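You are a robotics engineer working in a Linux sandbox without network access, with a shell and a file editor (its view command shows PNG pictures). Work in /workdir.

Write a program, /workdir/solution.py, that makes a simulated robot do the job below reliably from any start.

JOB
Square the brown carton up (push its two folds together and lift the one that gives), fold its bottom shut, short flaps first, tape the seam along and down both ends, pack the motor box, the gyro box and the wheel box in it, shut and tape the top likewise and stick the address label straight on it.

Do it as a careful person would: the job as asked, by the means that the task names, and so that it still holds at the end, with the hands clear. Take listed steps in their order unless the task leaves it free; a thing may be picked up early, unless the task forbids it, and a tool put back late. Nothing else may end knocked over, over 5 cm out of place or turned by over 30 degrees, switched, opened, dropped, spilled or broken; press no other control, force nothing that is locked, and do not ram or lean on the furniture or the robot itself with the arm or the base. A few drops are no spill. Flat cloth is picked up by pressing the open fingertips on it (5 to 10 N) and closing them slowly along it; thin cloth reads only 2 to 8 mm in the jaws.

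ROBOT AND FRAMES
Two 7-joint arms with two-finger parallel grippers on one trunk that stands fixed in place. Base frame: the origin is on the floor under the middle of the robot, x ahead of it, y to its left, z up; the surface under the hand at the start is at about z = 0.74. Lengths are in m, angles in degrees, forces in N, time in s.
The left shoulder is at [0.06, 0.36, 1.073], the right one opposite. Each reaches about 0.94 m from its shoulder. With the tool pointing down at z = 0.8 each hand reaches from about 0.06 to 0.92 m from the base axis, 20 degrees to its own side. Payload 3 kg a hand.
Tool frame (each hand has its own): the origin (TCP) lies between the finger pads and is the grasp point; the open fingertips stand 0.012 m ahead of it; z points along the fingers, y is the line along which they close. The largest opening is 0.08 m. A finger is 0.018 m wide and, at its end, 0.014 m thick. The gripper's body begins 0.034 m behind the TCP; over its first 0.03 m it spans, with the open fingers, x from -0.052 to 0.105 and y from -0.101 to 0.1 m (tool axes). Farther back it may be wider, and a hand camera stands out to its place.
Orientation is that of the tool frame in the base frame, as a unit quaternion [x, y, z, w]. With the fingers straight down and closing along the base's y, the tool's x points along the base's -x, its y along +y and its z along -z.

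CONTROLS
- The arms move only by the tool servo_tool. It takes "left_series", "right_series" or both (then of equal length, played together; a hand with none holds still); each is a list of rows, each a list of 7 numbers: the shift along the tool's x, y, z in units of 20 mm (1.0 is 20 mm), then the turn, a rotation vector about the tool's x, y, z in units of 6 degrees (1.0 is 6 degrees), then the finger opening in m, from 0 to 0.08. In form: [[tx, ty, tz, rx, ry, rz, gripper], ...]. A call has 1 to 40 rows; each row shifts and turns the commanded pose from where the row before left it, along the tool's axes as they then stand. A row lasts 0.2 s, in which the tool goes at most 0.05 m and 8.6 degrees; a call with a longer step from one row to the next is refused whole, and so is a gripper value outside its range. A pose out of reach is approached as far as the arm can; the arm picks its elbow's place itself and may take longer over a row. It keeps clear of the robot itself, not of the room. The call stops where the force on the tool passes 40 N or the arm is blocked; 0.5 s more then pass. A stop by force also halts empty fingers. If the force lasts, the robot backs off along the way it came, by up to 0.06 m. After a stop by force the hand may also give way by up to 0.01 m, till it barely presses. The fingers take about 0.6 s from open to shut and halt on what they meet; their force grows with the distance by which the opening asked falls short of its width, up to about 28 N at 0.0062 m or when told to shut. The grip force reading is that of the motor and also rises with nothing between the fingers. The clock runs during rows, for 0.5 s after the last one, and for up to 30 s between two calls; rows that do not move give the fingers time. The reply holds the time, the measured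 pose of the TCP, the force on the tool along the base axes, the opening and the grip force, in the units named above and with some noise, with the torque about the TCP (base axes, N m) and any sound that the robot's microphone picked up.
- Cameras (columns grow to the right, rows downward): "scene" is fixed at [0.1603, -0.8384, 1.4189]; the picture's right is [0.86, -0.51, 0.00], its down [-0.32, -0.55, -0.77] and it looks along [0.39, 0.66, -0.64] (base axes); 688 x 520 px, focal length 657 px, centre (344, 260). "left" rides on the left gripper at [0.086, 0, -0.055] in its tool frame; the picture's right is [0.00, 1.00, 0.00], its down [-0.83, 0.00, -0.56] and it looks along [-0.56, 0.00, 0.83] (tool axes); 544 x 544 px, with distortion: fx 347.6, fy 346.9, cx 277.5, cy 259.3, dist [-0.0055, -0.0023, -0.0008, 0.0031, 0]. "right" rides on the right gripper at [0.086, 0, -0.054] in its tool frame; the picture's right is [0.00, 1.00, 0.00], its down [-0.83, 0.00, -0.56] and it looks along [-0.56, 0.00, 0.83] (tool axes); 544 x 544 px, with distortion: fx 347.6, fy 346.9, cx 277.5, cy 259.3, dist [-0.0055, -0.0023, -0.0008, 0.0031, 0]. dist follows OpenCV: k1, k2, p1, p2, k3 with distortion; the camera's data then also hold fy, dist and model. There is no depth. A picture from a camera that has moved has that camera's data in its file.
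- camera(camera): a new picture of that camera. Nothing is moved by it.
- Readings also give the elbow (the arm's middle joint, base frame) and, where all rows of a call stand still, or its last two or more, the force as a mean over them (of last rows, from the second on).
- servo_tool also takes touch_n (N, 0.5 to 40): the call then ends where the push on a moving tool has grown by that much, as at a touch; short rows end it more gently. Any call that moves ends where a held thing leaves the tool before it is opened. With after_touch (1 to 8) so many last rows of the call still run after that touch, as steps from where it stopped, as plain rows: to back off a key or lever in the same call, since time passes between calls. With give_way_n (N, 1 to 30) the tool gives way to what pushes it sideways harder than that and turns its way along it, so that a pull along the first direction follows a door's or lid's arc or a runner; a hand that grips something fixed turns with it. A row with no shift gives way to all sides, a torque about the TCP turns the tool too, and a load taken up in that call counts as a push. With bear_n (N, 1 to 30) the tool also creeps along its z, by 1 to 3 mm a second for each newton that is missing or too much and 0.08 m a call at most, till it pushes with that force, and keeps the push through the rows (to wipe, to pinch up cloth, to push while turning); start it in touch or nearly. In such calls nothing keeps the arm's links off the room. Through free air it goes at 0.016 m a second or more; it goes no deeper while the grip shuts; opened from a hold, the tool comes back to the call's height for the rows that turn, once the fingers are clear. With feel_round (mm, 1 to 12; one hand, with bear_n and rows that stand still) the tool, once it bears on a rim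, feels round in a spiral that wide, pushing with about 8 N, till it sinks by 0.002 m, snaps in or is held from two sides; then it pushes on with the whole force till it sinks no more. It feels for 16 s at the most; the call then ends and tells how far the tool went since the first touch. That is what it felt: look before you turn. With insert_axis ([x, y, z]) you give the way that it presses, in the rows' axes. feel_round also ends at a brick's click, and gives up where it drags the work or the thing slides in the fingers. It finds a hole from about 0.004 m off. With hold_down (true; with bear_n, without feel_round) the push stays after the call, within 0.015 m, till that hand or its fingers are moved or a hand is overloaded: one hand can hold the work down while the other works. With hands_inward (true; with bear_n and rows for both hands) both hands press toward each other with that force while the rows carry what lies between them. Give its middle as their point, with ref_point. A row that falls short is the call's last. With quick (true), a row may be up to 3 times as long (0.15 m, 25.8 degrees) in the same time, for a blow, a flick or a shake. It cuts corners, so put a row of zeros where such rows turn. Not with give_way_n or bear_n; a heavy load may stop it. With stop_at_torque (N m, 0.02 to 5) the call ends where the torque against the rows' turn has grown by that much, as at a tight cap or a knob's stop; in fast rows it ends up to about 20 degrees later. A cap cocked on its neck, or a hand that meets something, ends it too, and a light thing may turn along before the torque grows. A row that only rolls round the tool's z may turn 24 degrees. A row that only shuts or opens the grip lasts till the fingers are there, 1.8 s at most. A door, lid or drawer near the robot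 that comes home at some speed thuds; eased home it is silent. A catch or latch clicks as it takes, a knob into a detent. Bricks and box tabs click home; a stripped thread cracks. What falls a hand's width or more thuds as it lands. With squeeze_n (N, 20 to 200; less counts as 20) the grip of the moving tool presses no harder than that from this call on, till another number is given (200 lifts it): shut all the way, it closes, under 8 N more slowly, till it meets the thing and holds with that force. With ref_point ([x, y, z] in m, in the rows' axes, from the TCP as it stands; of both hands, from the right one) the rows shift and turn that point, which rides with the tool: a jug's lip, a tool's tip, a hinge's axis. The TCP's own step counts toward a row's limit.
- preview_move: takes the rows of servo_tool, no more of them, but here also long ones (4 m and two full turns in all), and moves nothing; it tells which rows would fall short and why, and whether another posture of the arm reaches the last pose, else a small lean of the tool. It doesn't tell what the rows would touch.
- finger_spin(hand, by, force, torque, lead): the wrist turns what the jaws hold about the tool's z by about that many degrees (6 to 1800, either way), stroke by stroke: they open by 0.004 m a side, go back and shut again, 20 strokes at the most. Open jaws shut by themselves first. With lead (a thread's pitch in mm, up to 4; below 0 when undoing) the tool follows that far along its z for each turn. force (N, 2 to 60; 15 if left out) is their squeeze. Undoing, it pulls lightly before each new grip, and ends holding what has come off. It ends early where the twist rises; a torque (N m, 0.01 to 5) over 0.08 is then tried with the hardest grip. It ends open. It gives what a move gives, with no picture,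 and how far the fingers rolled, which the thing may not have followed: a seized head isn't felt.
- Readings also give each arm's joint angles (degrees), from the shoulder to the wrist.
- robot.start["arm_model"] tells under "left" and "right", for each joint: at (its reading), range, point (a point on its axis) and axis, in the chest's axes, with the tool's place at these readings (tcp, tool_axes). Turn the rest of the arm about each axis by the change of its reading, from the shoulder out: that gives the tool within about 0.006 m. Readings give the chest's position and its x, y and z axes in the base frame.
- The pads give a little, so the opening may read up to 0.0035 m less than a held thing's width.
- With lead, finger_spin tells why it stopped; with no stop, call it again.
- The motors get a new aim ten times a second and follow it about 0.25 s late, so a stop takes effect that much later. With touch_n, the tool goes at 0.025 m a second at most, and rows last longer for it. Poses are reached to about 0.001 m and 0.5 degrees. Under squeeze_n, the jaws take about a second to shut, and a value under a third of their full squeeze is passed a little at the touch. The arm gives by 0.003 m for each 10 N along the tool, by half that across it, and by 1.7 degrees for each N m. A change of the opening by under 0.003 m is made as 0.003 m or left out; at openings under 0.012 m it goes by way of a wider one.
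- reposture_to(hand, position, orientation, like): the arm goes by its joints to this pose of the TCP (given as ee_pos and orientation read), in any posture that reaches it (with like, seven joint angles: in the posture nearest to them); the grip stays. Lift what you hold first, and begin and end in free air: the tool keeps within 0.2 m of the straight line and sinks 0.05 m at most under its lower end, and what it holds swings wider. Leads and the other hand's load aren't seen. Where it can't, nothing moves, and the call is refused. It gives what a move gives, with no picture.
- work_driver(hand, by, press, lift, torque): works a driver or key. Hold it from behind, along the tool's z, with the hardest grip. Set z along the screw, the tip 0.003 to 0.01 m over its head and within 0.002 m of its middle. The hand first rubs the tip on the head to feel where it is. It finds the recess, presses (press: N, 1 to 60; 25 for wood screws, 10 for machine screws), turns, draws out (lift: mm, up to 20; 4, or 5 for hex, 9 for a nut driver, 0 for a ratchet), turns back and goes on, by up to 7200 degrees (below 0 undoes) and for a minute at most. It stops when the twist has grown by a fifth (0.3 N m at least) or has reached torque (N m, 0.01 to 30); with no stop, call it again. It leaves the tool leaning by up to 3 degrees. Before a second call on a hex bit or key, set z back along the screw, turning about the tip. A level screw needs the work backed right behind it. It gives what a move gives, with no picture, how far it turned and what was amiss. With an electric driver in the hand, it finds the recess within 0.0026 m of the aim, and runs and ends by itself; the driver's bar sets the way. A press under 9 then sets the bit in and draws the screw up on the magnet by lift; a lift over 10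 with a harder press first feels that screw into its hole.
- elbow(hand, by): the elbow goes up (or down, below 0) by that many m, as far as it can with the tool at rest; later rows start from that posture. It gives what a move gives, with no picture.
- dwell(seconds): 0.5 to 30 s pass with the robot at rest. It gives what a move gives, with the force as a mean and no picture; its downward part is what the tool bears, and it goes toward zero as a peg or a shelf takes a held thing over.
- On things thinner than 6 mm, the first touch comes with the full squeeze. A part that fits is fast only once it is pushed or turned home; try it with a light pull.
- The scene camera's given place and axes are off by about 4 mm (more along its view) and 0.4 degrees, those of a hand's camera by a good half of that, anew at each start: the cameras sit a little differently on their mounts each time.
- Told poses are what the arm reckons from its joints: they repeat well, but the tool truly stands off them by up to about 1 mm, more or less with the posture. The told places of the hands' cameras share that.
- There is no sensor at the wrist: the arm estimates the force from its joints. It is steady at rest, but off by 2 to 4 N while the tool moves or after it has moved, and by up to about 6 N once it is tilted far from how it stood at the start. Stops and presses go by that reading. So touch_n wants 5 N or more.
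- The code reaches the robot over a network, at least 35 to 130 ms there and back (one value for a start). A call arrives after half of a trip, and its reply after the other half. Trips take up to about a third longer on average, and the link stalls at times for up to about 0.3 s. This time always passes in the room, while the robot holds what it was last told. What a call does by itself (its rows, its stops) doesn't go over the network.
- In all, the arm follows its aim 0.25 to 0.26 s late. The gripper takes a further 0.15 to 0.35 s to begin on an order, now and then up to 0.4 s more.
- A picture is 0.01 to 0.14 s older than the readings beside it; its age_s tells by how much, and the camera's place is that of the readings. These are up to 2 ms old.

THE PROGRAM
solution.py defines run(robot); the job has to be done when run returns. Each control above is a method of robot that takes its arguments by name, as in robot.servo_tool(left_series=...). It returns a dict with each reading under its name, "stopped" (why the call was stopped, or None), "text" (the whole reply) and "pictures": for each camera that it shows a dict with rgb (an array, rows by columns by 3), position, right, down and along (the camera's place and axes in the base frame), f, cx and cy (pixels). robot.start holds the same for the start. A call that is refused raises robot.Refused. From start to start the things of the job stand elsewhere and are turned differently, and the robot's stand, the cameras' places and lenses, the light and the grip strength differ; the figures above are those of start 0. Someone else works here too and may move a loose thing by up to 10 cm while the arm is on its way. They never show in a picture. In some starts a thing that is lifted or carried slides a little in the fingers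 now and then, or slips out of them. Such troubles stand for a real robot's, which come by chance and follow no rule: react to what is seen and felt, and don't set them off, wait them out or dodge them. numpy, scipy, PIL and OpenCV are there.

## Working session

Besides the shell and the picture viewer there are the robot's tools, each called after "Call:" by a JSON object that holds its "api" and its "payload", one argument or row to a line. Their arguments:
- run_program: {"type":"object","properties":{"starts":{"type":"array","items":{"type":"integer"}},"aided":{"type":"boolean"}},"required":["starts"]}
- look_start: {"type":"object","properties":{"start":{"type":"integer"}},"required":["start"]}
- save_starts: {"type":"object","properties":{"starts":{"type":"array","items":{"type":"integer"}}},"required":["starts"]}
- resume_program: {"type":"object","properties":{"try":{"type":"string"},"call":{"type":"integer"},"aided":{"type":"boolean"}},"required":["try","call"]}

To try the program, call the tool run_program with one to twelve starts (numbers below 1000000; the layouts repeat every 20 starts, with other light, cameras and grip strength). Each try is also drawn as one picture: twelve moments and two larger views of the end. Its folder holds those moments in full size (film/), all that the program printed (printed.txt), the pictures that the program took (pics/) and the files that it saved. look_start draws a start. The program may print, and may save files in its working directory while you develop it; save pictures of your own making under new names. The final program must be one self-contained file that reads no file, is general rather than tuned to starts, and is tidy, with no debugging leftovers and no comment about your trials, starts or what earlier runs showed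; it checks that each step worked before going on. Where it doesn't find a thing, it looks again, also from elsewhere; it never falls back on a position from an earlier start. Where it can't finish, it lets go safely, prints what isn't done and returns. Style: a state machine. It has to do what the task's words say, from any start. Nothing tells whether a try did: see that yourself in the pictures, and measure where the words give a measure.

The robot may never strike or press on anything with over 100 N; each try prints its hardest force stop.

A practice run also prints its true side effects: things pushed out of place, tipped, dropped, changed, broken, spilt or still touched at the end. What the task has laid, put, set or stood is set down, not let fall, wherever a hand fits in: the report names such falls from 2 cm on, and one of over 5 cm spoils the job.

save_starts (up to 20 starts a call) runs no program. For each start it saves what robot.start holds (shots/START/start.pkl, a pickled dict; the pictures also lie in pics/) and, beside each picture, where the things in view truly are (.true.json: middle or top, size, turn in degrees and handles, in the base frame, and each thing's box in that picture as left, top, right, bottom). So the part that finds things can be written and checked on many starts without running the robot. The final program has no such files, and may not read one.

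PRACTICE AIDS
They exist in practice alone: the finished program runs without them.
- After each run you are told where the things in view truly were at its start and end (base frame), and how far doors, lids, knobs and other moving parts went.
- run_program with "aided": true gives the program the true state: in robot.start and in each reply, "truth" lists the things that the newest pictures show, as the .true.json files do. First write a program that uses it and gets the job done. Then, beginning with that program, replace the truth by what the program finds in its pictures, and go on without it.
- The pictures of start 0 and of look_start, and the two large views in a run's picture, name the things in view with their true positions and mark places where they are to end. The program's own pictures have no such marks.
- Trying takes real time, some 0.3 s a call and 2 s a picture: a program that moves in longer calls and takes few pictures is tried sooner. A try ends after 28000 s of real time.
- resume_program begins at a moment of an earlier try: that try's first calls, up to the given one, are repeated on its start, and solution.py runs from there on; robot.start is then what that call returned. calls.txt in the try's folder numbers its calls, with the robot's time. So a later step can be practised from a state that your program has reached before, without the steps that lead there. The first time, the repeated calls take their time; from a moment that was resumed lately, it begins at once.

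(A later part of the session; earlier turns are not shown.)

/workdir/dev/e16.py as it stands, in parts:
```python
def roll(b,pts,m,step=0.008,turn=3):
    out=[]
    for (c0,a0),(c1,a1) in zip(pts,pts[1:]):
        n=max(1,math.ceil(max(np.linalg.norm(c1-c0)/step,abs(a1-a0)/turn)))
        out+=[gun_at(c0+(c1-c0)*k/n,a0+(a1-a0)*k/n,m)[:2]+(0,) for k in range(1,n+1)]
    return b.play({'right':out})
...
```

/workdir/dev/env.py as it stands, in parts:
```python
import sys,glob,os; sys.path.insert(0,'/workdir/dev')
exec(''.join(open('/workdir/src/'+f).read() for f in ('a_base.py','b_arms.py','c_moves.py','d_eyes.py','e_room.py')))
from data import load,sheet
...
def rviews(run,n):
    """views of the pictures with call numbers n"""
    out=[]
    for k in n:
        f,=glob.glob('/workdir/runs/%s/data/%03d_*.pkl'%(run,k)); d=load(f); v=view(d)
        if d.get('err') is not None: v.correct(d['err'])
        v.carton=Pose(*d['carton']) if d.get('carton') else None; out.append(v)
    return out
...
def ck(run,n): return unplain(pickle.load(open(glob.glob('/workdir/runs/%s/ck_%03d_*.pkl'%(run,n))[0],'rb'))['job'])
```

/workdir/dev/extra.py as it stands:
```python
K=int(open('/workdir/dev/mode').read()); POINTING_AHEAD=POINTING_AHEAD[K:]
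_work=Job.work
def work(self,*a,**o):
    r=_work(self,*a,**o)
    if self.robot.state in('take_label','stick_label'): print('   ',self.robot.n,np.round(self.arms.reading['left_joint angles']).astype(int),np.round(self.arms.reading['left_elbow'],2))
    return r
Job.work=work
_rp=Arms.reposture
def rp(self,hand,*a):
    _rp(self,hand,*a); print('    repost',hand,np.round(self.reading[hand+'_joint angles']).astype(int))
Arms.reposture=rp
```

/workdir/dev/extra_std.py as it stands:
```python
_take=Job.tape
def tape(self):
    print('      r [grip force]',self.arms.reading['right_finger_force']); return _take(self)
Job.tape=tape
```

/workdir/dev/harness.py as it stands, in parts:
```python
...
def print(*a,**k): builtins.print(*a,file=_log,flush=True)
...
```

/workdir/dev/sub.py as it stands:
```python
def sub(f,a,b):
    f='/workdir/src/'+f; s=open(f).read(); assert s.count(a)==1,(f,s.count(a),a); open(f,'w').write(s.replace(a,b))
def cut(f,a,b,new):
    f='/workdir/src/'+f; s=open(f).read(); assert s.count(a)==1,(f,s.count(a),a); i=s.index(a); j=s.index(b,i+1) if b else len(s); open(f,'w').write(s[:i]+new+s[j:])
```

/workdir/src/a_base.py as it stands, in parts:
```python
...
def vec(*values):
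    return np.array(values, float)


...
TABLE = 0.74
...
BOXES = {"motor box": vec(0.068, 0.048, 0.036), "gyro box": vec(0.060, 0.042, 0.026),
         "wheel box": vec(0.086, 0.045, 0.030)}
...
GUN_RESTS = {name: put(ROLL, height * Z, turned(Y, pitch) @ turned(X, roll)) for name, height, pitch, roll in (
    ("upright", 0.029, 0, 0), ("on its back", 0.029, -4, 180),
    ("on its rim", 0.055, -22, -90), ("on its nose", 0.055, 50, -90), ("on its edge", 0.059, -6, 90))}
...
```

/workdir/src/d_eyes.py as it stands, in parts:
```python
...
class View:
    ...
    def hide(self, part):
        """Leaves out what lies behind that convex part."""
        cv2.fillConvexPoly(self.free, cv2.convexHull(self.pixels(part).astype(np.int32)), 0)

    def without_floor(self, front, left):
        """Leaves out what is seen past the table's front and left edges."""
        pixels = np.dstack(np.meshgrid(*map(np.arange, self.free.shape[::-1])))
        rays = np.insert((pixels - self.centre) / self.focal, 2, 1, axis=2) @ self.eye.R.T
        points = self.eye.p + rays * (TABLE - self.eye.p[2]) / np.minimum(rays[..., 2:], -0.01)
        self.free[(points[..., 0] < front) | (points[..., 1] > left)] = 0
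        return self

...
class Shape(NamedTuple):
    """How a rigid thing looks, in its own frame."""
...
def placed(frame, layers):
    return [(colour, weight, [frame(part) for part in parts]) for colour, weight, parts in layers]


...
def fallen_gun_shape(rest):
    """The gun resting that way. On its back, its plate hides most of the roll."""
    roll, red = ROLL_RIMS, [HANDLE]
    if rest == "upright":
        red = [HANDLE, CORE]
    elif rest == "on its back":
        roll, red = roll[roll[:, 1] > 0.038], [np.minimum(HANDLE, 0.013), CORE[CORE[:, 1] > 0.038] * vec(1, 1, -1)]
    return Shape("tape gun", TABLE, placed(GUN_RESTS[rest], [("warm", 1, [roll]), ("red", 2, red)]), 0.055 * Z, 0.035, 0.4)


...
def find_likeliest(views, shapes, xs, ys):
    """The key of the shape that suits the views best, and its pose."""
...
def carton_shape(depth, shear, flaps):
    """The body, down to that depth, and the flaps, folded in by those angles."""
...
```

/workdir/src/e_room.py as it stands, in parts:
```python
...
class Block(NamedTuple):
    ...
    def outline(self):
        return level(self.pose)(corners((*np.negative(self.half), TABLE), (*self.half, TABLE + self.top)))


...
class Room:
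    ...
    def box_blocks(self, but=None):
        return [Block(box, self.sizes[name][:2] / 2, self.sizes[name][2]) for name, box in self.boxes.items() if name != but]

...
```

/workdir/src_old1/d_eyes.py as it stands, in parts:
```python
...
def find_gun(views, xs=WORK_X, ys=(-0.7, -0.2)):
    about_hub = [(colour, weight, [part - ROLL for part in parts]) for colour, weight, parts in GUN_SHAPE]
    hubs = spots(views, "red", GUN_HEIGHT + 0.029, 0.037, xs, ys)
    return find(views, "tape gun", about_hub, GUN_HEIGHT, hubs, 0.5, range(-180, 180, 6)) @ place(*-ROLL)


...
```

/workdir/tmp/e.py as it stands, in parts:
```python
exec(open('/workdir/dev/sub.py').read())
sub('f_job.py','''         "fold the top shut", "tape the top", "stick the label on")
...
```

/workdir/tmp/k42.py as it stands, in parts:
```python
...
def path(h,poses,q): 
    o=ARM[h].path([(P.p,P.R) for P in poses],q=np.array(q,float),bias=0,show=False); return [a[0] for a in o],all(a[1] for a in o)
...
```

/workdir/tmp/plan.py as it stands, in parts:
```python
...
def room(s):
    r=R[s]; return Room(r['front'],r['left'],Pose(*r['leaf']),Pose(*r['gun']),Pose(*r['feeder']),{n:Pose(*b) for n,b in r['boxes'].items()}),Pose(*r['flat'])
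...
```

View /workdir/tmp/m.png

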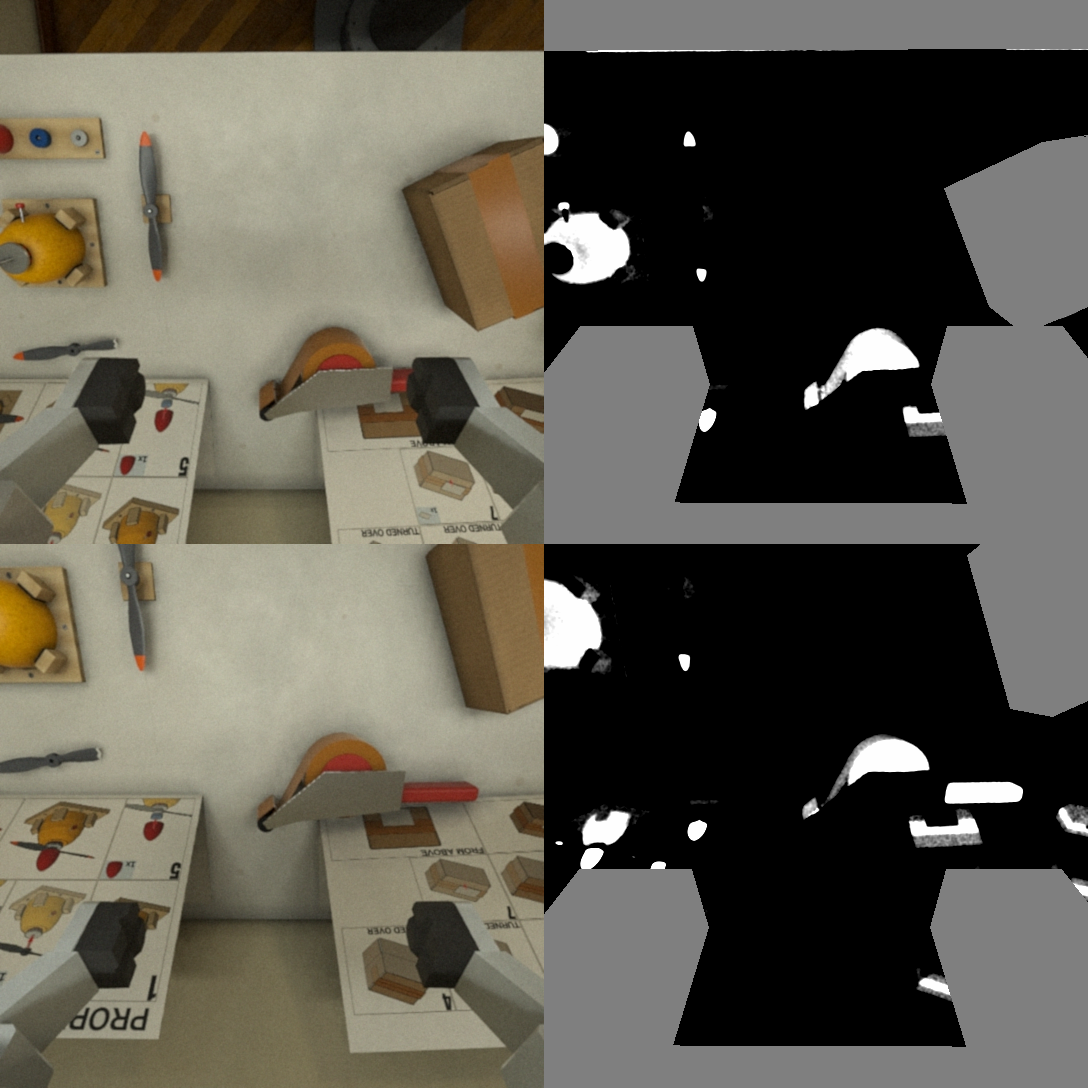

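```bash
cd /workdir; cat > tmp/e1.py <<'EOF'
exec(open('/workdir/dev/sub.py').read())
sub('d_eyes.py','''    return Shape("tape gun", TABLE, placed(GUN_RESTS[rest], [("warm", 1, [roll]), ("red", 2, red)]), 0.055 * Z, 0.035, 0.4)''',
'''    mark = vec(*GUN_RESTS[rest](roll.mean(0))[:2], 0.055)
    return Shape("tape gun", TABLE, placed(GUN_RESTS[rest], [("warm", 1, [roll]), ("red", 2, red)]), mark, 0.035, 0.4)''')
EOF
python3 tmp/e1.py; cat > tmp/t1.py <<'EOF'
exec(open('/workdir/dev/env.py').read())
import re
for run in ['115_start109']+sorted({f.split('/')[3] for f in glob.glob('/workdir/runs/1*/data/*find_gun*')}-{'115_start109'}):
    cks=sorted(glob.glob('/workdir/runs/%s/ck_*find_gun.pkl'%run))
    for c in cks[:2]:
        n=int(os.path.basename(c)[3:6]); J=ck(run,n); room=J['room']; room.__dict__.setdefault('sizes',dict(BOXES))
        ns=sorted(int(os.path.basename(f)[:3]) for f in glob.glob('/workdir/runs/%s/data/*find_gun*'%run) if 'scene' not in f); ns=[k for k in ns if k>n][:4]
        if len(ns)<4: continue
        vs=rviews(run,ns); T={}
        for v in vs:
            v.without_floor(room.front,room.left); T.update(v.T)
            for part in [*map(J['carton'],carton_shape(J['carton'].p[2]-TABLE,0,[90]*4)),*(b.outline() for b in room.box_blocks())]: v.hide(part)
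        t=T.get('red tape gun',{})
        try:
            k,p=find_likeliest(vs,{r:fallen_gun_shape(r) for r in GUN_RESTS},(room.front, room.leaflet.p[0] + 0.05),(room.right-0.15,0))
            g=p@GUN_RESTS[k]; print(run,n,k,g(vec(0.0523,0.0173,0)),round(p.yaw),'true',t.get('centre'),t.get('yaw'),t.get('tilt'))
        except Unseen: print(run,n,'unseen',t.get('centre'),t.get('yaw'),t.get('tilt'))
EOF
OMP_NUM_THREADS=1 timeout 550 python3 tmp/t1.py
```

```text
115_start109 471 on its back [ 0.697 -0.217  0.767] -89 true [0.694, -0.215, 0.767] -90.0 176
115_start109 487 on its back [ 0.697 -0.217  0.767] -89 true [0.694, -0.215, 0.767] -90.0 176
111_start93 203 upright [ 0.52  -0.3    0.769] -157 true [0.522, -0.298, 0.769] -158.0 0
111_start93 237 upright [ 0.52  -0.301  0.769] -158 true [0.522, -0.299, 0.769] -158.0 0
112_start100 217 upright [ 0.507 -0.468  0.769] -37 true [0.509, -0.467, 0.769] -37.0 0
112_start100 255 upright [ 0.549 -0.535  0.769] -3 true None None None
113_start100 216 on its back [ 0.687 -0.372  0.767] -94 true [0.686, -0.37, 0.767] -95.0 176
113_start100 242 on its back [ 0.544 -0.469  0.767] -153 true None None None
114_start100 216 on its back [ 0.691 -0.363  0.767] -93 true [0.69, -0.361, 0.767] -94.0 176
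114_start100 243 on its back [ 0.556 -0.483  0.767] -162 true None None None
115_start102 179 upright [ 0.565 -0.389  0.769] 5 true [0.565, -0.391, 0.769] 5.0 0
115_start102 206 upright [ 0.575 -0.34   0.769] 5 true [0.576, -0.341, 0.769] 5.0 0
115_start107 167 upright [ 0.499 -0.437  0.769] -10 true [0.5, -0.438, 0.769] -10.0 0
115_start107 194 upright [ 0.51  -0.408  0.769] -10 true [0.511, -0.409, 0.769] -11.0 0
```

```bash
cd /workdir; cp dev/extra_std.py dev/extra.py; cat dev/build.sh; wc src/*; cat src/a_base.py src/b_arms.py src/c_moves.py
```

```text
#!/bin/bash
cd /workdir; echo "$@" > dev/stop
cat src/a_base.py src/b_arms.py src/c_moves.py src/d_eyes.py src/e_room.py src/f_job.py dev/harness.py dev/ctruth.py dev/truth.py dev/extra.py > solution.py; python3 -m py_compile solution.py
OMP_NUM_THREADS=1 python3 -c "import runpy,os; os.chdir('/tmp'); runpy.run_path('/workdir/solution.py')" || echo BUILD BROKEN
   180    708   5142 src/a_base.py
   240   1359  11848 src/b_arms.py
   262   1769  11554 src/c_moves.py
   431   2733  21606 src/d_eyes.py
   323   2168  18390 src/e_room.py
   730   3761  37915 src/f_job.py
  2166  12498 106455 total
"""Square, shut, tape, pack, close and label a carton with two arms."""

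import math
import re
from collections import Counter
from contextlib import contextmanager, suppress
from functools import partial
from typing import NamedTuple

import cv2
import numpy as np
from scipy.optimize import least_squares, minimize
from scipy.spatial.transform import Rotation

# ---------------------------------------------------------------- geometry

X, Y, Z = np.eye(3)
ORIGIN = np.zeros(3)


def vec(*values):
    return np.array(values, float)


def unit(v):
    return v / np.linalg.norm(v)


def sin(degrees):
    return math.sin(math.radians(degrees))


def cos(degrees):
    return math.cos(math.radians(degrees))


def wrap(degrees, period=360):
    """The equal angle nearest to zero."""
    return (degrees + period / 2) % period - period / 2


def heading(v):
    return math.degrees(math.atan2(v[1], v[0]))


def ramp(value, low, high):
    """0 at low, 1 at high."""
    return np.clip((value - low) / (high - low), 0, 1)


def span(start, stop, step):
    """Values after start, up to stop, at most step apart."""
    count = max(1, math.ceil(abs(stop - start) / step - 1e-9))
    return np.linspace(start, stop, count + 1)[1:]


def turned(axis, degrees):
    return cv2.Rodrigues(axis * math.radians(degrees))[0]


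def axes(z, x):
    """The orientation with that z axis and its x axis nearest to x."""
    z = unit(z)
    x = unit(x - z * (x @ z))
    return np.column_stack([x, np.cross(z, x), z])


class Pose(NamedTuple):
    p: np.ndarray
    R: np.ndarray

    def __call__(self, points):
        return self.p + np.asarray(points) @ self.R.T

    def __matmul__(self, other):
        return Pose(self(other.p), self.R @ other.R)

    def inverse(self):
        return Pose(-self.p @ self.R, self.R.T)

    def shifted(self, shift):
        return Pose(self.p + shift, self.R)

    def blend(self, other, share):
        turn = Rotation.from_matrix(self.R.T @ other.R).as_rotvec()
        return Pose(self.p + share * (other.p - self.p), self.R @ cv2.Rodrigues(share * turn)[0])

    def angle_to(self, other):
        return math.degrees(math.acos(np.clip((np.trace(self.R.T @ other.R) - 1) / 2, -1, 1)))

    @property
    def yaw(self):
        return heading(self.R[:, 0])


def place(x, y, z, yaw=0.0):
    return Pose(vec(x, y, z), turned(Z, yaw))


def twist(axis, degrees):
    return Pose(ORIGIN, turned(axis, degrees))


def apart(a, b):
    return np.linalg.norm((a.p - b.p)[:2])


def corners(low, high):
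    return np.stack(np.meshgrid(*zip(low, high)), -1).reshape(-1, 3)


def circle(radius, count=48):
    return np.array([vec(radius * cos(angle), radius * sin(angle), 0) for angle in np.arange(count) * 360 / count])


def put(own, point, R):
    """The pose with orientation R whose own point lies at point."""
    return Pose(point - R @ own, R)


# ---------------------------------------------------------------- the things

TABLE = 0.74

# The carton's frame lies in the middle of its walls, x along the seam, z toward the end in work.
LENGTH, WIDTH = 0.095, 0.0675  # half of the inside
BOARD = 0.0035
FLAP = 0.067
SHORT_HINGE, LONG_HINGE, LID = 0.0415, 0.0455, 0.0465
ON_SIDE, ON_FLAPS, ON_BOTTOM = TABLE + 0.071, TABLE + 0.113, TABLE + LID  # heights of that middle
FLAT_LENGTH, FLAT_WIDTH = LENGTH + WIDTH, 0.1115

BOXES = {"motor box": vec(0.068, 0.048, 0.036), "gyro box": vec(0.060, 0.042, 0.026),
         "wheel box": vec(0.086, 0.045, 0.030)}
FLOOR, STACK = 2 * BOARD - LID, 0.07  # in the carton's frame, and how high boxes may be stacked on it

# The gun's frame lies in its handle, x toward the roller, y toward the roll.
GUN_HEIGHT = TABLE + 0.029
HANDLE, HANDLE_END = corners((-0.1, -0.011, -0.012), (0.03, 0.011, 0.012)), -0.078 * X
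ROLLER, ROLLER_RADIUS = vec(0.194, -0.033, 0), 0.012
NOSE = vec(0.2025, -0.0415, -0.028)
CREEP = 0.00033  # of the hanging gun out of the jaws, for each degree that it is levered in them
ROLL, ROLL_RADIUS = vec(0.0875, 0.0265, 0), 0.055
ROLL_RIMS = np.vstack([ROLL + circle(ROLL_RADIUS, 24) + side * 0.025 * Z for side in (-1, 1)])
# How the gun may come to rest, in a frame on the table under its roll, with x toward its nose.
GUN_RESTS = {name: put(ROLL, height * Z, turned(Y, pitch) @ turned(X, roll)) for name, height, pitch, roll in (
    ("upright", 0.029, 0, 0), ("on its back", 0.029, -4, 180),
    ("on its rim", 0.055, -22, -90), ("on its nose", 0.055, 50, -90), ("on its edge", 0.059, -6, 90))}
LYING = "upright", "on its back"
TAIL = 0.052  # of tape down each end

LEAFLET_LEAN, LEAFLET_TOP = 29.5, TABLE + 0.265


class Trouble(Exception):
    """A step did not go as it should."""


class OutOfReach(Trouble):
    """A hand fell short of a pose."""

    def __str__(self):
        return f"the {self.args[0]} hand fell short"


class Lost(Trouble):
    """A thing has slipped out of the hands."""


class Unseen(Trouble):
    """A thing was not found in the pictures."""

    def __str__(self):
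        return f"the {self.args[0]} was not found"


def expect(condition, trouble, kind=Trouble):
    if not condition:
        raise kind(trouble)


# ---------------------------------------------------------------- the arms

HANDS = LEFT, RIGHT = "left", "right"
SIDE = {LEFT: 1, RIGHT: -1}
SHOULDER = {hand: vec(0.06, 0.36 * SIDE[hand], 1.073) for hand in HANDS}
DOWN = axes(-Z, -X)
WRIST_MIDDLE = -45
CLEAR_HEIGHT = 1.04
PARK = {LEFT: Pose(vec(0.44, 0.24, 1.08), DOWN), RIGHT: Pose(vec(0.44, -0.52, 1.08), DOWN)}
PARK_JOINTS = {LEFT: [18, -25, 0, 145, 0, 60, 18], RIGHT: [-23, -23, 0, 143, 0, 60, -23]}
ELBOW_OUT = [-45, 55, 75, 96, -40, 80, -78]  # of the right arm, so that the left hand can work beside its forearm
WRIST_ACROSS = [45, 0, 0, 140, 115, 30, -135]  # of the left arm, so that its hand can point to the right
POINTING_AHEAD = ([30, 25, 0, 125, 0, -10, -75], [-10, 30, 35, 120, -120, 30, 30],  # postures of the left arm
                  [-35, 50, 62, 115, -135, 30, 10], [-65, 70, 75, 135, -145, 40, -10])


def hand_parts(opening):
    """Boxes that outline a hand: fingers, palm, motor, camera and wrist."""
    return [((-0.009, opening / 2, -0.034), (0.009, opening / 2 + 0.015, 0.012)),
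            ((-0.009, -opening / 2 - 0.015, -0.034), (0.009, -opening / 2, 0.012)),
            ((-0.019, -0.102, -0.15), (0.019, 0.102, -0.036)),
            ((-0.052, -0.016, -0.078), (-0.026, 0.016, -0.034)),
            ((0.067, -0.013, -0.075), (0.105, 0.013, -0.036)),
            ((-0.042, -0.042, -0.26), (0.042, 0.042, -0.1))]


def lean_and_spin(R):
    """Splits an orientation into a lean from the vertical and a spin from DOWN."""
    axis = np.cross(-Z, R[:, 2])
    size = np.linalg.norm(axis)
    lean = axis / size * math.atan2(size, -R[2, 2]) if size > 1e-9 else ORIGIN
    return lean, heading(-cv2.Rodrigues(-lean)[0] @ R[:, 0])


def wrist_angle(hand, pose, near=WRIST_MIDDLE):
    """About what the last joint reads at that pose, and the spin that goes with it."""
    bearing = heading(pose.p - SHOULDER[hand])
    angle = near + wrap(SIDE[hand] * (lean_and_spin(pose.R)[1] - bearing) - near)
    return angle, bearing + SIDE[hand] * angle


def within_reach(hand, pose):
    """That pose, drawn in or out if the arm would be stretched or folded up."""
    arm = pose(-0.23 * Z) - SHOULDER[hand]
    out, limits = math.hypot(*arm[:2]), np.sqrt(np.maximum(vec(0.3, 0.76) ** 2 - arm[2] ** 2, 0))
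    return pose.shifted((np.clip(out, *limits) - out) * unit(arm * (X + Y)))


class Arms:
    """Moves the hands through poses given in the base frame."""

    def __init__(self, robot):
        self.robot = robot
        self.reading = robot.start
        self.aim = {hand: self.pose(hand) for hand in HANDS}
        self.opening = {hand: float(np.clip(self.gap(hand), 0, 0.08)) for hand in HANDS}
        self.heard = ""
        self.trail = []

    def pose(self, hand):
        turn = Rotation.from_quat(self.reading[hand + "_orientation"])
        return Pose(vec(*self.reading[hand + "_ee_pos"]), turn.as_matrix())

    def gap(self, hand):
        return self.reading[hand + "_finger_gap"]

    def holds(self, hand):
        """Whether the shut fingers are kept apart by something thick."""
        return self.opening[hand] == 0 and self.gap(hand) > 0.012

    def squeeze(self):
        """By how much a thing between the hands keeps them farther apart than they were told to be."""
        return np.linalg.norm(self.pose(LEFT).p - self.pose(RIGHT).p) - np.linalg.norm(self.aim[LEFT].p - self.aim[RIGHT].p)

    def order(self, control, **arguments):
        try:
            self.reading = getattr(self.robot, control)(**arguments)
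        except self.robot.Refused as refusal:
            raise Trouble(f"the robot refused: {refusal}") from None
        self.heard += " ".join(str(value) for key, value in self.reading.items() if "heard" in key)

    def dwell(self, seconds):
        self.order("dwell", seconds=seconds)

    def settle(self, hands=HANDS):
        """Takes the measured poses for the commanded ones."""
        for hand in hands:
            self.aim[hand] = self.pose(hand)

    def rows(self, hand, poses):
        rows, last = [], self.aim[hand]
        for pose in poses:
            step = last.inverse() @ pose
            turn = Rotation.from_matrix(step.R).as_rotvec(degrees=True)
            rows.append([*map(float, step.p / 0.02), *map(float, turn / 6), self.opening[hand]])
            last = pose
        return rows

    def play(self, paths, **options):
        """One row for each pose. Tells whether a touch that was asked for ended it."""
        count = len(next(iter(paths.values())))
        for first in range(0, count, 40):
            part = {hand: path[first:first + 40] for hand, path in paths.items()}
            holding = [hand for hand in part if self.holds(hand)]
            self.order("servo_tool", **{hand + "_series": self.rows(hand, path) for hand, path in part.items()}, **options)
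            stopped = self.reading["stopped"] or ""
            row = re.search(r"row (\d+)", stopped)
            gone = int(row[1]) - 1 if row else 40
            self.trail.append(({hand: [self.aim[hand], *path[:gone]] for hand, path in part.items()}, dict(self.opening)))
            self.aim.update({hand: path[-1] for hand, path in part.items()})
            touched = "touch_n" in options and "force on the tool" in stopped
            short = [hand for hand in part if hand + " hand out of reach" in self.reading["text"]]
            if stopped or short:
                self.settle(HANDS if stopped and "changed by" not in stopped else part)
            if "left the tool" in stopped:
                self.dwell(1.5)
            expect(all(map(self.holds, holding)), "a thing has slipped out of the fingers", Lost)
            if touched:
                return True
            expect(not stopped, "a move was " + stopped.split(";")[0].split(" (the")[0])
            if short:
                raise OutOfReach(short[0])
        return False

    def move(self, ways, opening=None, step=0.04, turn=8, **options):
        """Straight lines from pose to pose; with two hands, their poses are reached together."""
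        if opening is not None:
            self.opening.update({hand: float(opening) for hand in ways})
        paths = {hand: [] for hand in ways}
        now = {hand: self.aim[hand] for hand in ways}
        for goals in zip(*ways.values()):
            goals = dict(zip(ways, goals))
            size = max(max(np.linalg.norm(goal.p - now[hand].p) / step, goal.angle_to(now[hand]) / turn)
                       for hand, goal in goals.items())
            for hand, goal in goals.items():
                paths[hand] += [now[hand].blend(goal, share) for share in span(0, 1, 1 / max(size, 1))]
            now = goals
        return self.play(paths, **options)

    def persist(self, ways, tries=3, **options):
        """Like move, but after a jolt has stopped the hands they go on from where they are."""
        try:
            self.move(ways, **options)
        except Trouble as trouble:
            if isinstance(trouble, Lost) or tries == 1:
                raise
            behind = np.sum([[np.linalg.norm(pose.p - self.aim[hand].p) for pose in way] for hand, way in ways.items()], 0)
            self.persist({hand: way[behind.argmin():] for hand, way in ways.items()}, tries - 1, step=0.004)

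    def shift(self, hands, by, **options):
        return self.move({hand: [self.aim[hand].shifted(by)] for hand in hands}, **options)

    def grip(self, hand, opening, **options):
        self.opening[hand] = float(opening)
        self.order("servo_tool", **{hand + "_series": self.rows(hand, [self.aim[hand]])}, **options)
        self.trail.append(({hand: [self.aim[hand]]}, dict(self.opening)))

    def set_down(self, hands):
        """Lowers what those hands hold till it touches, and lets it go."""
        for hand in filter(self.holds, hands):
            self.shift([hand], (TABLE + 0.014 - self.aim[hand].p[2]) * Z, touch_n=6)
            self.grip(hand, min(self.gap(hand) + 0.02, 0.08))

    @contextmanager
    def undone_on_trouble(self):
        """If something goes wrong within, the hands go back the way they came, and so put back what they hold."""
        self.trail = []
        try:
            yield
        except Lost:
            raise
        except Trouble:
            for ways, openings in self.trail[::-1]:
                for hand in ways:
                    if self.opening[hand] != openings[hand]:
                        self.grip(hand, openings[hand])
                with suppress(OutOfReach):
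                    self.move({hand: way[::-1] for hand, way in ways.items()}, step=0.02, turn=8.5)
            raise

    def flight(self, hand, goal, height):
        """Up, over and down, turning the way that the wrist allows."""
        start = self.aim[hand]
        spins = (wrist_angle(hand, start, self.reading[hand + "_joint angles"][6])[1],
                 wrist_angle(hand, goal)[1])
        leans = lean_and_spin(start.R)[0], lean_and_spin(goal.R)[0]
        ends = [pose.shifted(Z * max(0, height - pose.p[2])) for pose in (start, goal)]
        size = max(np.linalg.norm(ends[1].p - ends[0].p) / 0.045,
                   math.hypot(spins[1] - spins[0], math.degrees(np.linalg.norm(leans[1] - leans[0]))) / 7.5)
        over = [Pose(ends[0].p + share * (ends[1].p - ends[0].p),
                     cv2.Rodrigues(leans[0] + share * (leans[1] - leans[0]))[0]
                     @ turned(Z, spins[0] + share * (spins[1] - spins[0])) @ DOWN)
                for share in span(0, 1, 1 / max(size, 1))]
        return [ends[0]], over, [goal]

    def fly(self, goals, opening, height):
        ways = {hand: [] for hand in goals}
        for legs in zip(*(self.flight(hand, goal, height) for hand, goal in goals.items())):
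            count = max(map(len, legs))
            for hand, leg in zip(goals, legs):
                ways[hand] += leg + leg[-1:] * (count - len(leg))
        pace = 0.55 if any(map(self.holds, goals)) else 1
        self.move(ways, opening=opening, step=0.048 * pace, turn=8.4 * pace)

    def travel(self, goals, opening=None, height=CLEAR_HEIGHT):
        """Takes hands through free air, above that height; an arm that falls short draws back and starts anew."""
        try:
            self.fly(goals, opening, height)
        except OutOfReach as short:
            hand, = short.args
            if "other arm" in self.reading["text"]:
                self.shift([hand], 0.1 * SIDE[hand] * Y)
            else:
                self.reposture(hand, PARK[hand], PARK_JOINTS[hand])
            self.fly(goals, opening, height)

    def reposture(self, hand, pose, joints):
        """Takes a hand to that pose, with the arm's joints about at those angles."""
        self.order("reposture_to", hand=hand, position=pose.p.tolist(), like=joints,
                   orientation=Rotation.from_matrix(pose.R).as_quat().tolist())
        if self.reading["stopped"]:
            self.settle()
            raise Trouble(f"the {hand} arm was stopped while it changed its posture")
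        self.aim[hand] = pose

    def begin(self, hand, way, postures):
        """Takes a hand to the start of that way, in the first of those postures from which the arm can follow it."""
        for joints in postures:
            self.reposture(hand, way[0], joints)
            if "every row is in reach" in self.robot.preview_move(**{hand + "_series": self.rows(hand, way[1:])})["text"]:
                return
        raise OutOfReach(hand)

    def park(self, hands=HANDS):
        """Takes the hands out of the way, and elbows that have wandered back to their usual places."""
        self.travel({hand: PARK[hand] for hand in hands})
        for hand in hands:
            if np.abs(vec(*self.reading[hand + "_joint angles"]) - PARK_JOINTS[hand]).max() > 15:
                self.reposture(hand, PARK[hand], PARK_JOINTS[hand])

# ---------------------------------------------------------------- where the hands go
# Each function gives hand poses in the frame of the thing that is worked on.

NEAR_EDGE, FAR_EDGE = vec(0.009, 0, 0.012), vec(-0.009, 0, 0.012)  # of the fingertips, as from the camera
FINGER_WIDTH = 0.018
GUN_GRIP = Pose(0.017 * X, np.diag([-1.0, 1, -1]))
CLAMP_OPENING, HOLD_OPENING, GUN_OPENING, SHORT_OPENING = 0.03, 0.042, 0.05, 0.055
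GRASP_SLACK = 0.02  # by which the jaws are wider than a box
LIGHT_SQUEEZE, BOX_SQUEEZE, FULL_SQUEEZE = 20, 24, 200
FLAT_ANGLE, OVERBEND = 2, 131  # of the end walls: in the flat carton, and from where they spring back to square
FAR_LEAN = 5  # of the gun at the carton's far end


def leaning(push, degrees, camera):
    """Fingers down and tipped toward push; camera tells the side on which the camera rides."""
    return axes(push * sin(degrees) - Z * cos(degrees), camera)


def at(frame, beats):
    """Turns a list of {hand: pose in that frame} into {hand: list of poses in the base frame}."""
    return {hand: [frame @ beat[hand] for beat in beats] for hand in beats[0]}


def at_left_fold(x, z):
    return put(FAR_EDGE, vec(x, 0, z), leaning(X, 5, -X))


def at_right_fold(x, z):
    return put(NEAR_EDGE, vec(x, 0, z), leaning(-X, 20, -X))


def backstop(rise=0.0, back=0.0):
    """The left fingertips behind the flat carton's left fold."""
    return at_left_fold(-FLAT_LENGTH - 0.0075 - back, rise)


def riding(angle):
    """Past a certain angle the left wall leans on the left hand's body: how far the carton slides away, and the hand rises."""
    ride, arm = 49.7, 0.0625
    leaned = max(angle, ride)
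    return arm * (cos(ride) - cos(leaned)), arm * (sin(leaned) - sin(ride))


def at_both_folds(angle, floor, gap=0.0, lift=0.0):
    """The left hand as a backstop and the right one leading its fold, while the end walls stand at that angle."""
    slide, rise = riding(angle)
    x = 0.138 + 2 * WIDTH * (cos(angle) - 1) + np.interp(angle, (8, 30), (0, 0.008)) + slide
    z = 0.0082 + 2 * WIDTH * (sin(angle) - sin(FLAT_ANGLE)) - np.interp(angle, (50, 60), (0, 0.002))
    return {LEFT: backstop(floor + rise), RIGHT: at_right_fold(x + gap, z + lift)}


def beside_both_folds(angle=FLAT_ANGLE, gap=0.0345):
    return at_both_folds(angle, 0.007, gap, 0.005 * ramp(angle, 10, 60))


def backing_off(rise):
    """The left hand's way from behind the fold, round the wall that leans on it."""
    return [{LEFT: backstop(rise + up, back)} for up, back in ((0, 0.02), (0.08, 0.03), (0.14, 0.03))]


def on_top_wall(angle, rise=0.0):
    """The left hand on the tube's upper wall and the right one at its corner, while the end walls stand at that angle."""
    x, z = 2 * WIDTH * cos(angle), 2 * WIDTH * sin(angle) + rise
    return {LEFT: at_left_fold(x - 0.079, z + 0.0045), RIGHT: at_right_fold(x + 0.063, z + 0.0015)}


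def tube_hold(gap, rise=0.0):
    """Both hands from above on the end walls of the squared tube, which lies with its top flaps toward y.

    They are rolled, so that the two fingertips of each bear at different heights and keep the walls upright.
    """
    reach = LENGTH + BOARD + gap
    return {LEFT: put(FAR_EDGE, vec(-reach, 0, 0.044 + rise), turned(X, 20) @ leaning(X, 22, -X)),
            RIGHT: put(NEAR_EDGE, vec(reach, 0, 0.044 + rise), turned(X, -20) @ leaning(-X, 22, -X))}


def tube_clamp(gap):
    """Both hands from the sides on the tube's end walls, rolled so that they can tip it a quarter turn."""
    down = Y * sin(55) - Z * cos(55)
    return {hand: put(NEAR_EDGE, vec(0, -0.018, 0.038) - inward * (LENGTH + BOARD + gap),
                      axes(inward * cos(18) + down * sin(18), inward))
            for hand, inward in ((LEFT, X), (RIGHT, -X))}


def flap_pinch(rise=0.0):
    """The right hand astride the upright right long flap."""
    return Pose(vec(0, -WIDTH - BOARD / 2, LONG_HINGE + FLAP - 0.016 + rise), DOWN)


def on_short_flaps(inside, height):
    """Each hand astride an end wall, its inner fingertip that far inside and above the hinge."""
    beat = {}
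    for hand, inward in ((LEFT, X), (RIGHT, -X)):
        R = leaning(inward, 18, SIDE[hand] * Y) @ turned(Y, -18)
        finger = vec(0, math.copysign(SHORT_OPENING / 2, R[:, 1] @ inward), 0.012)
        beat[hand] = put(finger, inward * (inside - LENGTH) + Z * (SHORT_HINGE + height), R)
    return beat


def on_long_flaps(angle, rise=0.0, out=0.0):
    """The fingertips on the outside of the long flaps, folded in by that angle."""
    beat = {}
    for hand in HANDS:
        inward = -SIDE[hand] * Y
        R = leaning(inward, 22, -inward)
        along, face = inward * sin(angle) + Z * cos(angle), Z * sin(angle) - inward * cos(angle)
        reach = FLAP * along + 0.019 * R[:, 2] if angle < -22 else 0.048 * along
        point = -inward * (WIDTH + out) + Z * (LONG_HINGE + rise) + reach + BOARD * face - SIDE[hand] * 0.02 * X
        beat[hand] = put(FAR_EDGE, point, R)
    return beat


def in_long_flaps(angle, rise=0.0):
    """The fingertips on the inside of the long flaps, folded in by that angle."""
    beat = {}
    for hand in HANDS:
        inward = -SIDE[hand] * Y
        point = (-inward * WIDTH + Z * (LONG_HINGE + rise) - SIDE[hand] * 0.02 * X
                 + 0.05 * (inward * sin(angle) + Z * cos(angle)))
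        beat[hand] = put(NEAR_EDGE, point, leaning(inward, 20, -inward))
    return beat


def on_both_short_flaps(rise):
    """The left fingertips on both short flaps, out of the right long flap's sweep."""
    return put(NEAR_EDGE, vec(0, 0.04, SHORT_HINGE + rise), leaning(-Y, 12, Y))


def box_grip(size, rise=0.0):
    """A hand on the box's upper rim, a little toward the end at which its camera rides."""
    return Pose(vec(-0.014, 0, size[2] / 2 + 0.003 + rise), DOWN)


def touches_on(size):
    """The ways to set both fingertips on a top of that size and height, as far apart as it allows: each with its opening."""
    top = (TABLE + size[2]) * Z
    for spin in range(0, 360, 30):
        room = min((size[0] - 0.018) / max(abs(sin(spin)), 0.1), (size[1] - 0.018) / max(abs(cos(spin)), 0.1))
        for touch in (put(0.012 * Z, top, DOWN), put(NEAR_EDGE, top, leaning(X, 18, -X))):
            yield twist(Z, spin) @ touch, room - 0.014


def in_carton(end, height):
    """A hand between the short flaps, toward that end (1 is far, -1 near), its camera toward the other."""
    return Pose(vec(0.029 * end, 0, height), axes(-Z, -end * X))


def across_seam(rise):
    """The left fingertips on both long flaps, near the robot's end, the wrist away from the right arm."""
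    push = vec(cos(50), -sin(50), 0)
    return put(NEAR_EDGE, vec(-0.06, 0, LID + rise), leaning(push, 30, -push))


def across_far_end(rise):
    """The right fingertips on both long flaps alike, so that they don't turn the carton."""
    return put(NEAR_EDGE, vec(0.07, 0, LID + rise), leaning(-X, 30, -X))


def beside_seam(rise):
    """The left fingertips on the left edge of the lid, out of the gun's way."""
    return put(NEAR_EDGE, vec(-0.01, 0.058, LID + rise), leaning(-Y, 30, Y))


def gun_raised(gun, grip):
    """The hand's way while it raises the lying gun about its nose; held level, the gun would tip in the fingers."""
    way = [gun @ put(NOSE, NOSE, turned(vec(cos(30), sin(30), 0), angle)) @ grip for angle in range(0, 56, 5)]
    return way[:4] + [within_reach(RIGHT, pose) for pose in way[4:] + [way[-1].shifted(vec(-0.06, 0, 0.08))]]


def at_handle_end(rest):
    """The hand on the lying gun, such that the gun's plate faces the camera once it hangs there."""
    camera = -X if rest == "upright" else X
    return Pose(GUN_RESTS[rest](HANDLE_END) + 0.003 * Z, leaning(camera, 12, camera))


def over_handle_end(ahead, rise, lean):
    return Pose(HANDLE_END + vec(ahead, 0, rise), leaning(-X, lean, -X))


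def laying_down():
    """The hand's shifts while the gun, hanging by its handle's end, swings about its nose from the touch on."""
    length = NOSE[0] - HANDLE_END[0]
    return [length * vec(sin(10) - sin(angle), 0, cos(angle) - cos(10)) for angle in span(10, 45, 5)]


def gun_at(x, z, lean, skew=0.0):
    """The gun with its roller there, running toward the robot, its handle leaning back by that angle.

    The farther it leans, the more of the skew turns it to the left, about the roller's right end.
    """
    nose, roll = -Z * cos(lean) - X * sin(lean), X * cos(lean) - Z * sin(lean)
    R = turned(Z, skew * ramp(lean, -10, -45)) @ np.column_stack([nose, roll, np.cross(nose, roll)])
    return put(ROLLER + 0.025 * Z, vec(x, -0.025, z), R)


def close_stations(*stations):
    """Stations of (x, z, lean, lever) on the way through those, close enough to keep the roller on its line."""
    found = []
    for start, stop in zip(stations, stations[1:]):
        size = max(math.hypot(*(stop - start)[:2]) / 0.007, abs(stop[2] - start[2]) / 3, abs(stop[3] - start[3]) / 2, 1)
        found += [start + share * (stop - start) for share in span(0, 1, 1 / size)]
    return found


def side_clamp(lean, gap):
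    """Both hands on the long walls of the carton standing upright, leaning from above by that angle.

    With a lean below 0 they lean from below, and the fingertips' other edge bears.
    """
    beat = {}
    for hand in HANDS:
        inward = -SIDE[hand] * Y
        R = axes(inward * cos(lean) - Z * sin(lean), Z)
        edge, height = (NEAR_EDGE, 0.022) if lean >= 0 else (FAR_EDGE, 0.004)
        beat[hand] = put(edge, height * Z - inward * (WIDTH + BOARD + gap), R)
    return beat


CAMERA = Pose(vec(0.086, 0, -0.055), Rotation.from_matrix(
    np.column_stack([Y, vec(-0.828, 0, -0.561), vec(-0.561, 0, 0.828)])).as_matrix())


def viewpoint(target, bearing, elevation, distance):
    """The hand whose camera sees the target from that bearing, clear of its own fingers."""
    back = vec(cos(bearing), sin(bearing), 0)
    eye = target + distance * (back * cos(elevation) + Z * sin(elevation))
    along = -back * cos(elevation - 8) - Z * sin(elevation - 8)
    return Pose(eye, axes(along, np.cross(back, Z))) @ CAMERA.inverse()


def on_label(x, z, pitch):
    """The left hand holding the label by the end from which the frame's x runs."""
    return Pose(vec(x, 0, z), axes(X * cos(pitch) - Z * sin(pitch), Y))


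def label_press(x, z, lean=0):
    """The right fingertips side by side on the label, leaning away from the left hand."""
    return put(NEAR_EDGE if lean else 0.012 * Z, vec(x, 0, z), leaning(-X, lean, X))


def above(point, attempt=0):
    """A viewpoint over that point of the table; each further attempt looks from elsewhere."""
    bearing, elevation = ((180, 76), (150, 68), (210, 68))[attempt % 3]
    return viewpoint(vec(np.clip(point[0], 0.42, 0.7), point[1], TABLE), bearing, elevation, 0.42)


def around(pose, attempt=0):
    """Viewpoints for both hands, across opposite corners of the carton."""
    bearing = 65 + wrap(pose.yaw - 15, 90) + (0, -18, 18)[attempt % 3]
    return {hand: viewpoint(pose.p, bearing - 180 * (hand == RIGHT), 48, 0.33 + 0.03 * (attempt > 0)) for hand in HANDS}


def from_the_right(pose):
    """A viewpoint for the right hand while the left one is at the carton."""
    return viewpoint(pose.p, pose.yaw - 80, 50, 0.33)


def facing_ends(pose, attempt=0):
    """Viewpoints from which the left hand sees the carton's lid and far end, the right hand its lid and near end."""
    bearing = pose.yaw + (36, 28, 44)[attempt % 3]
    return {hand: viewpoint(pose.p, bearing - 180 * (hand == RIGHT), 42, 0.37) for hand in HANDS}
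```

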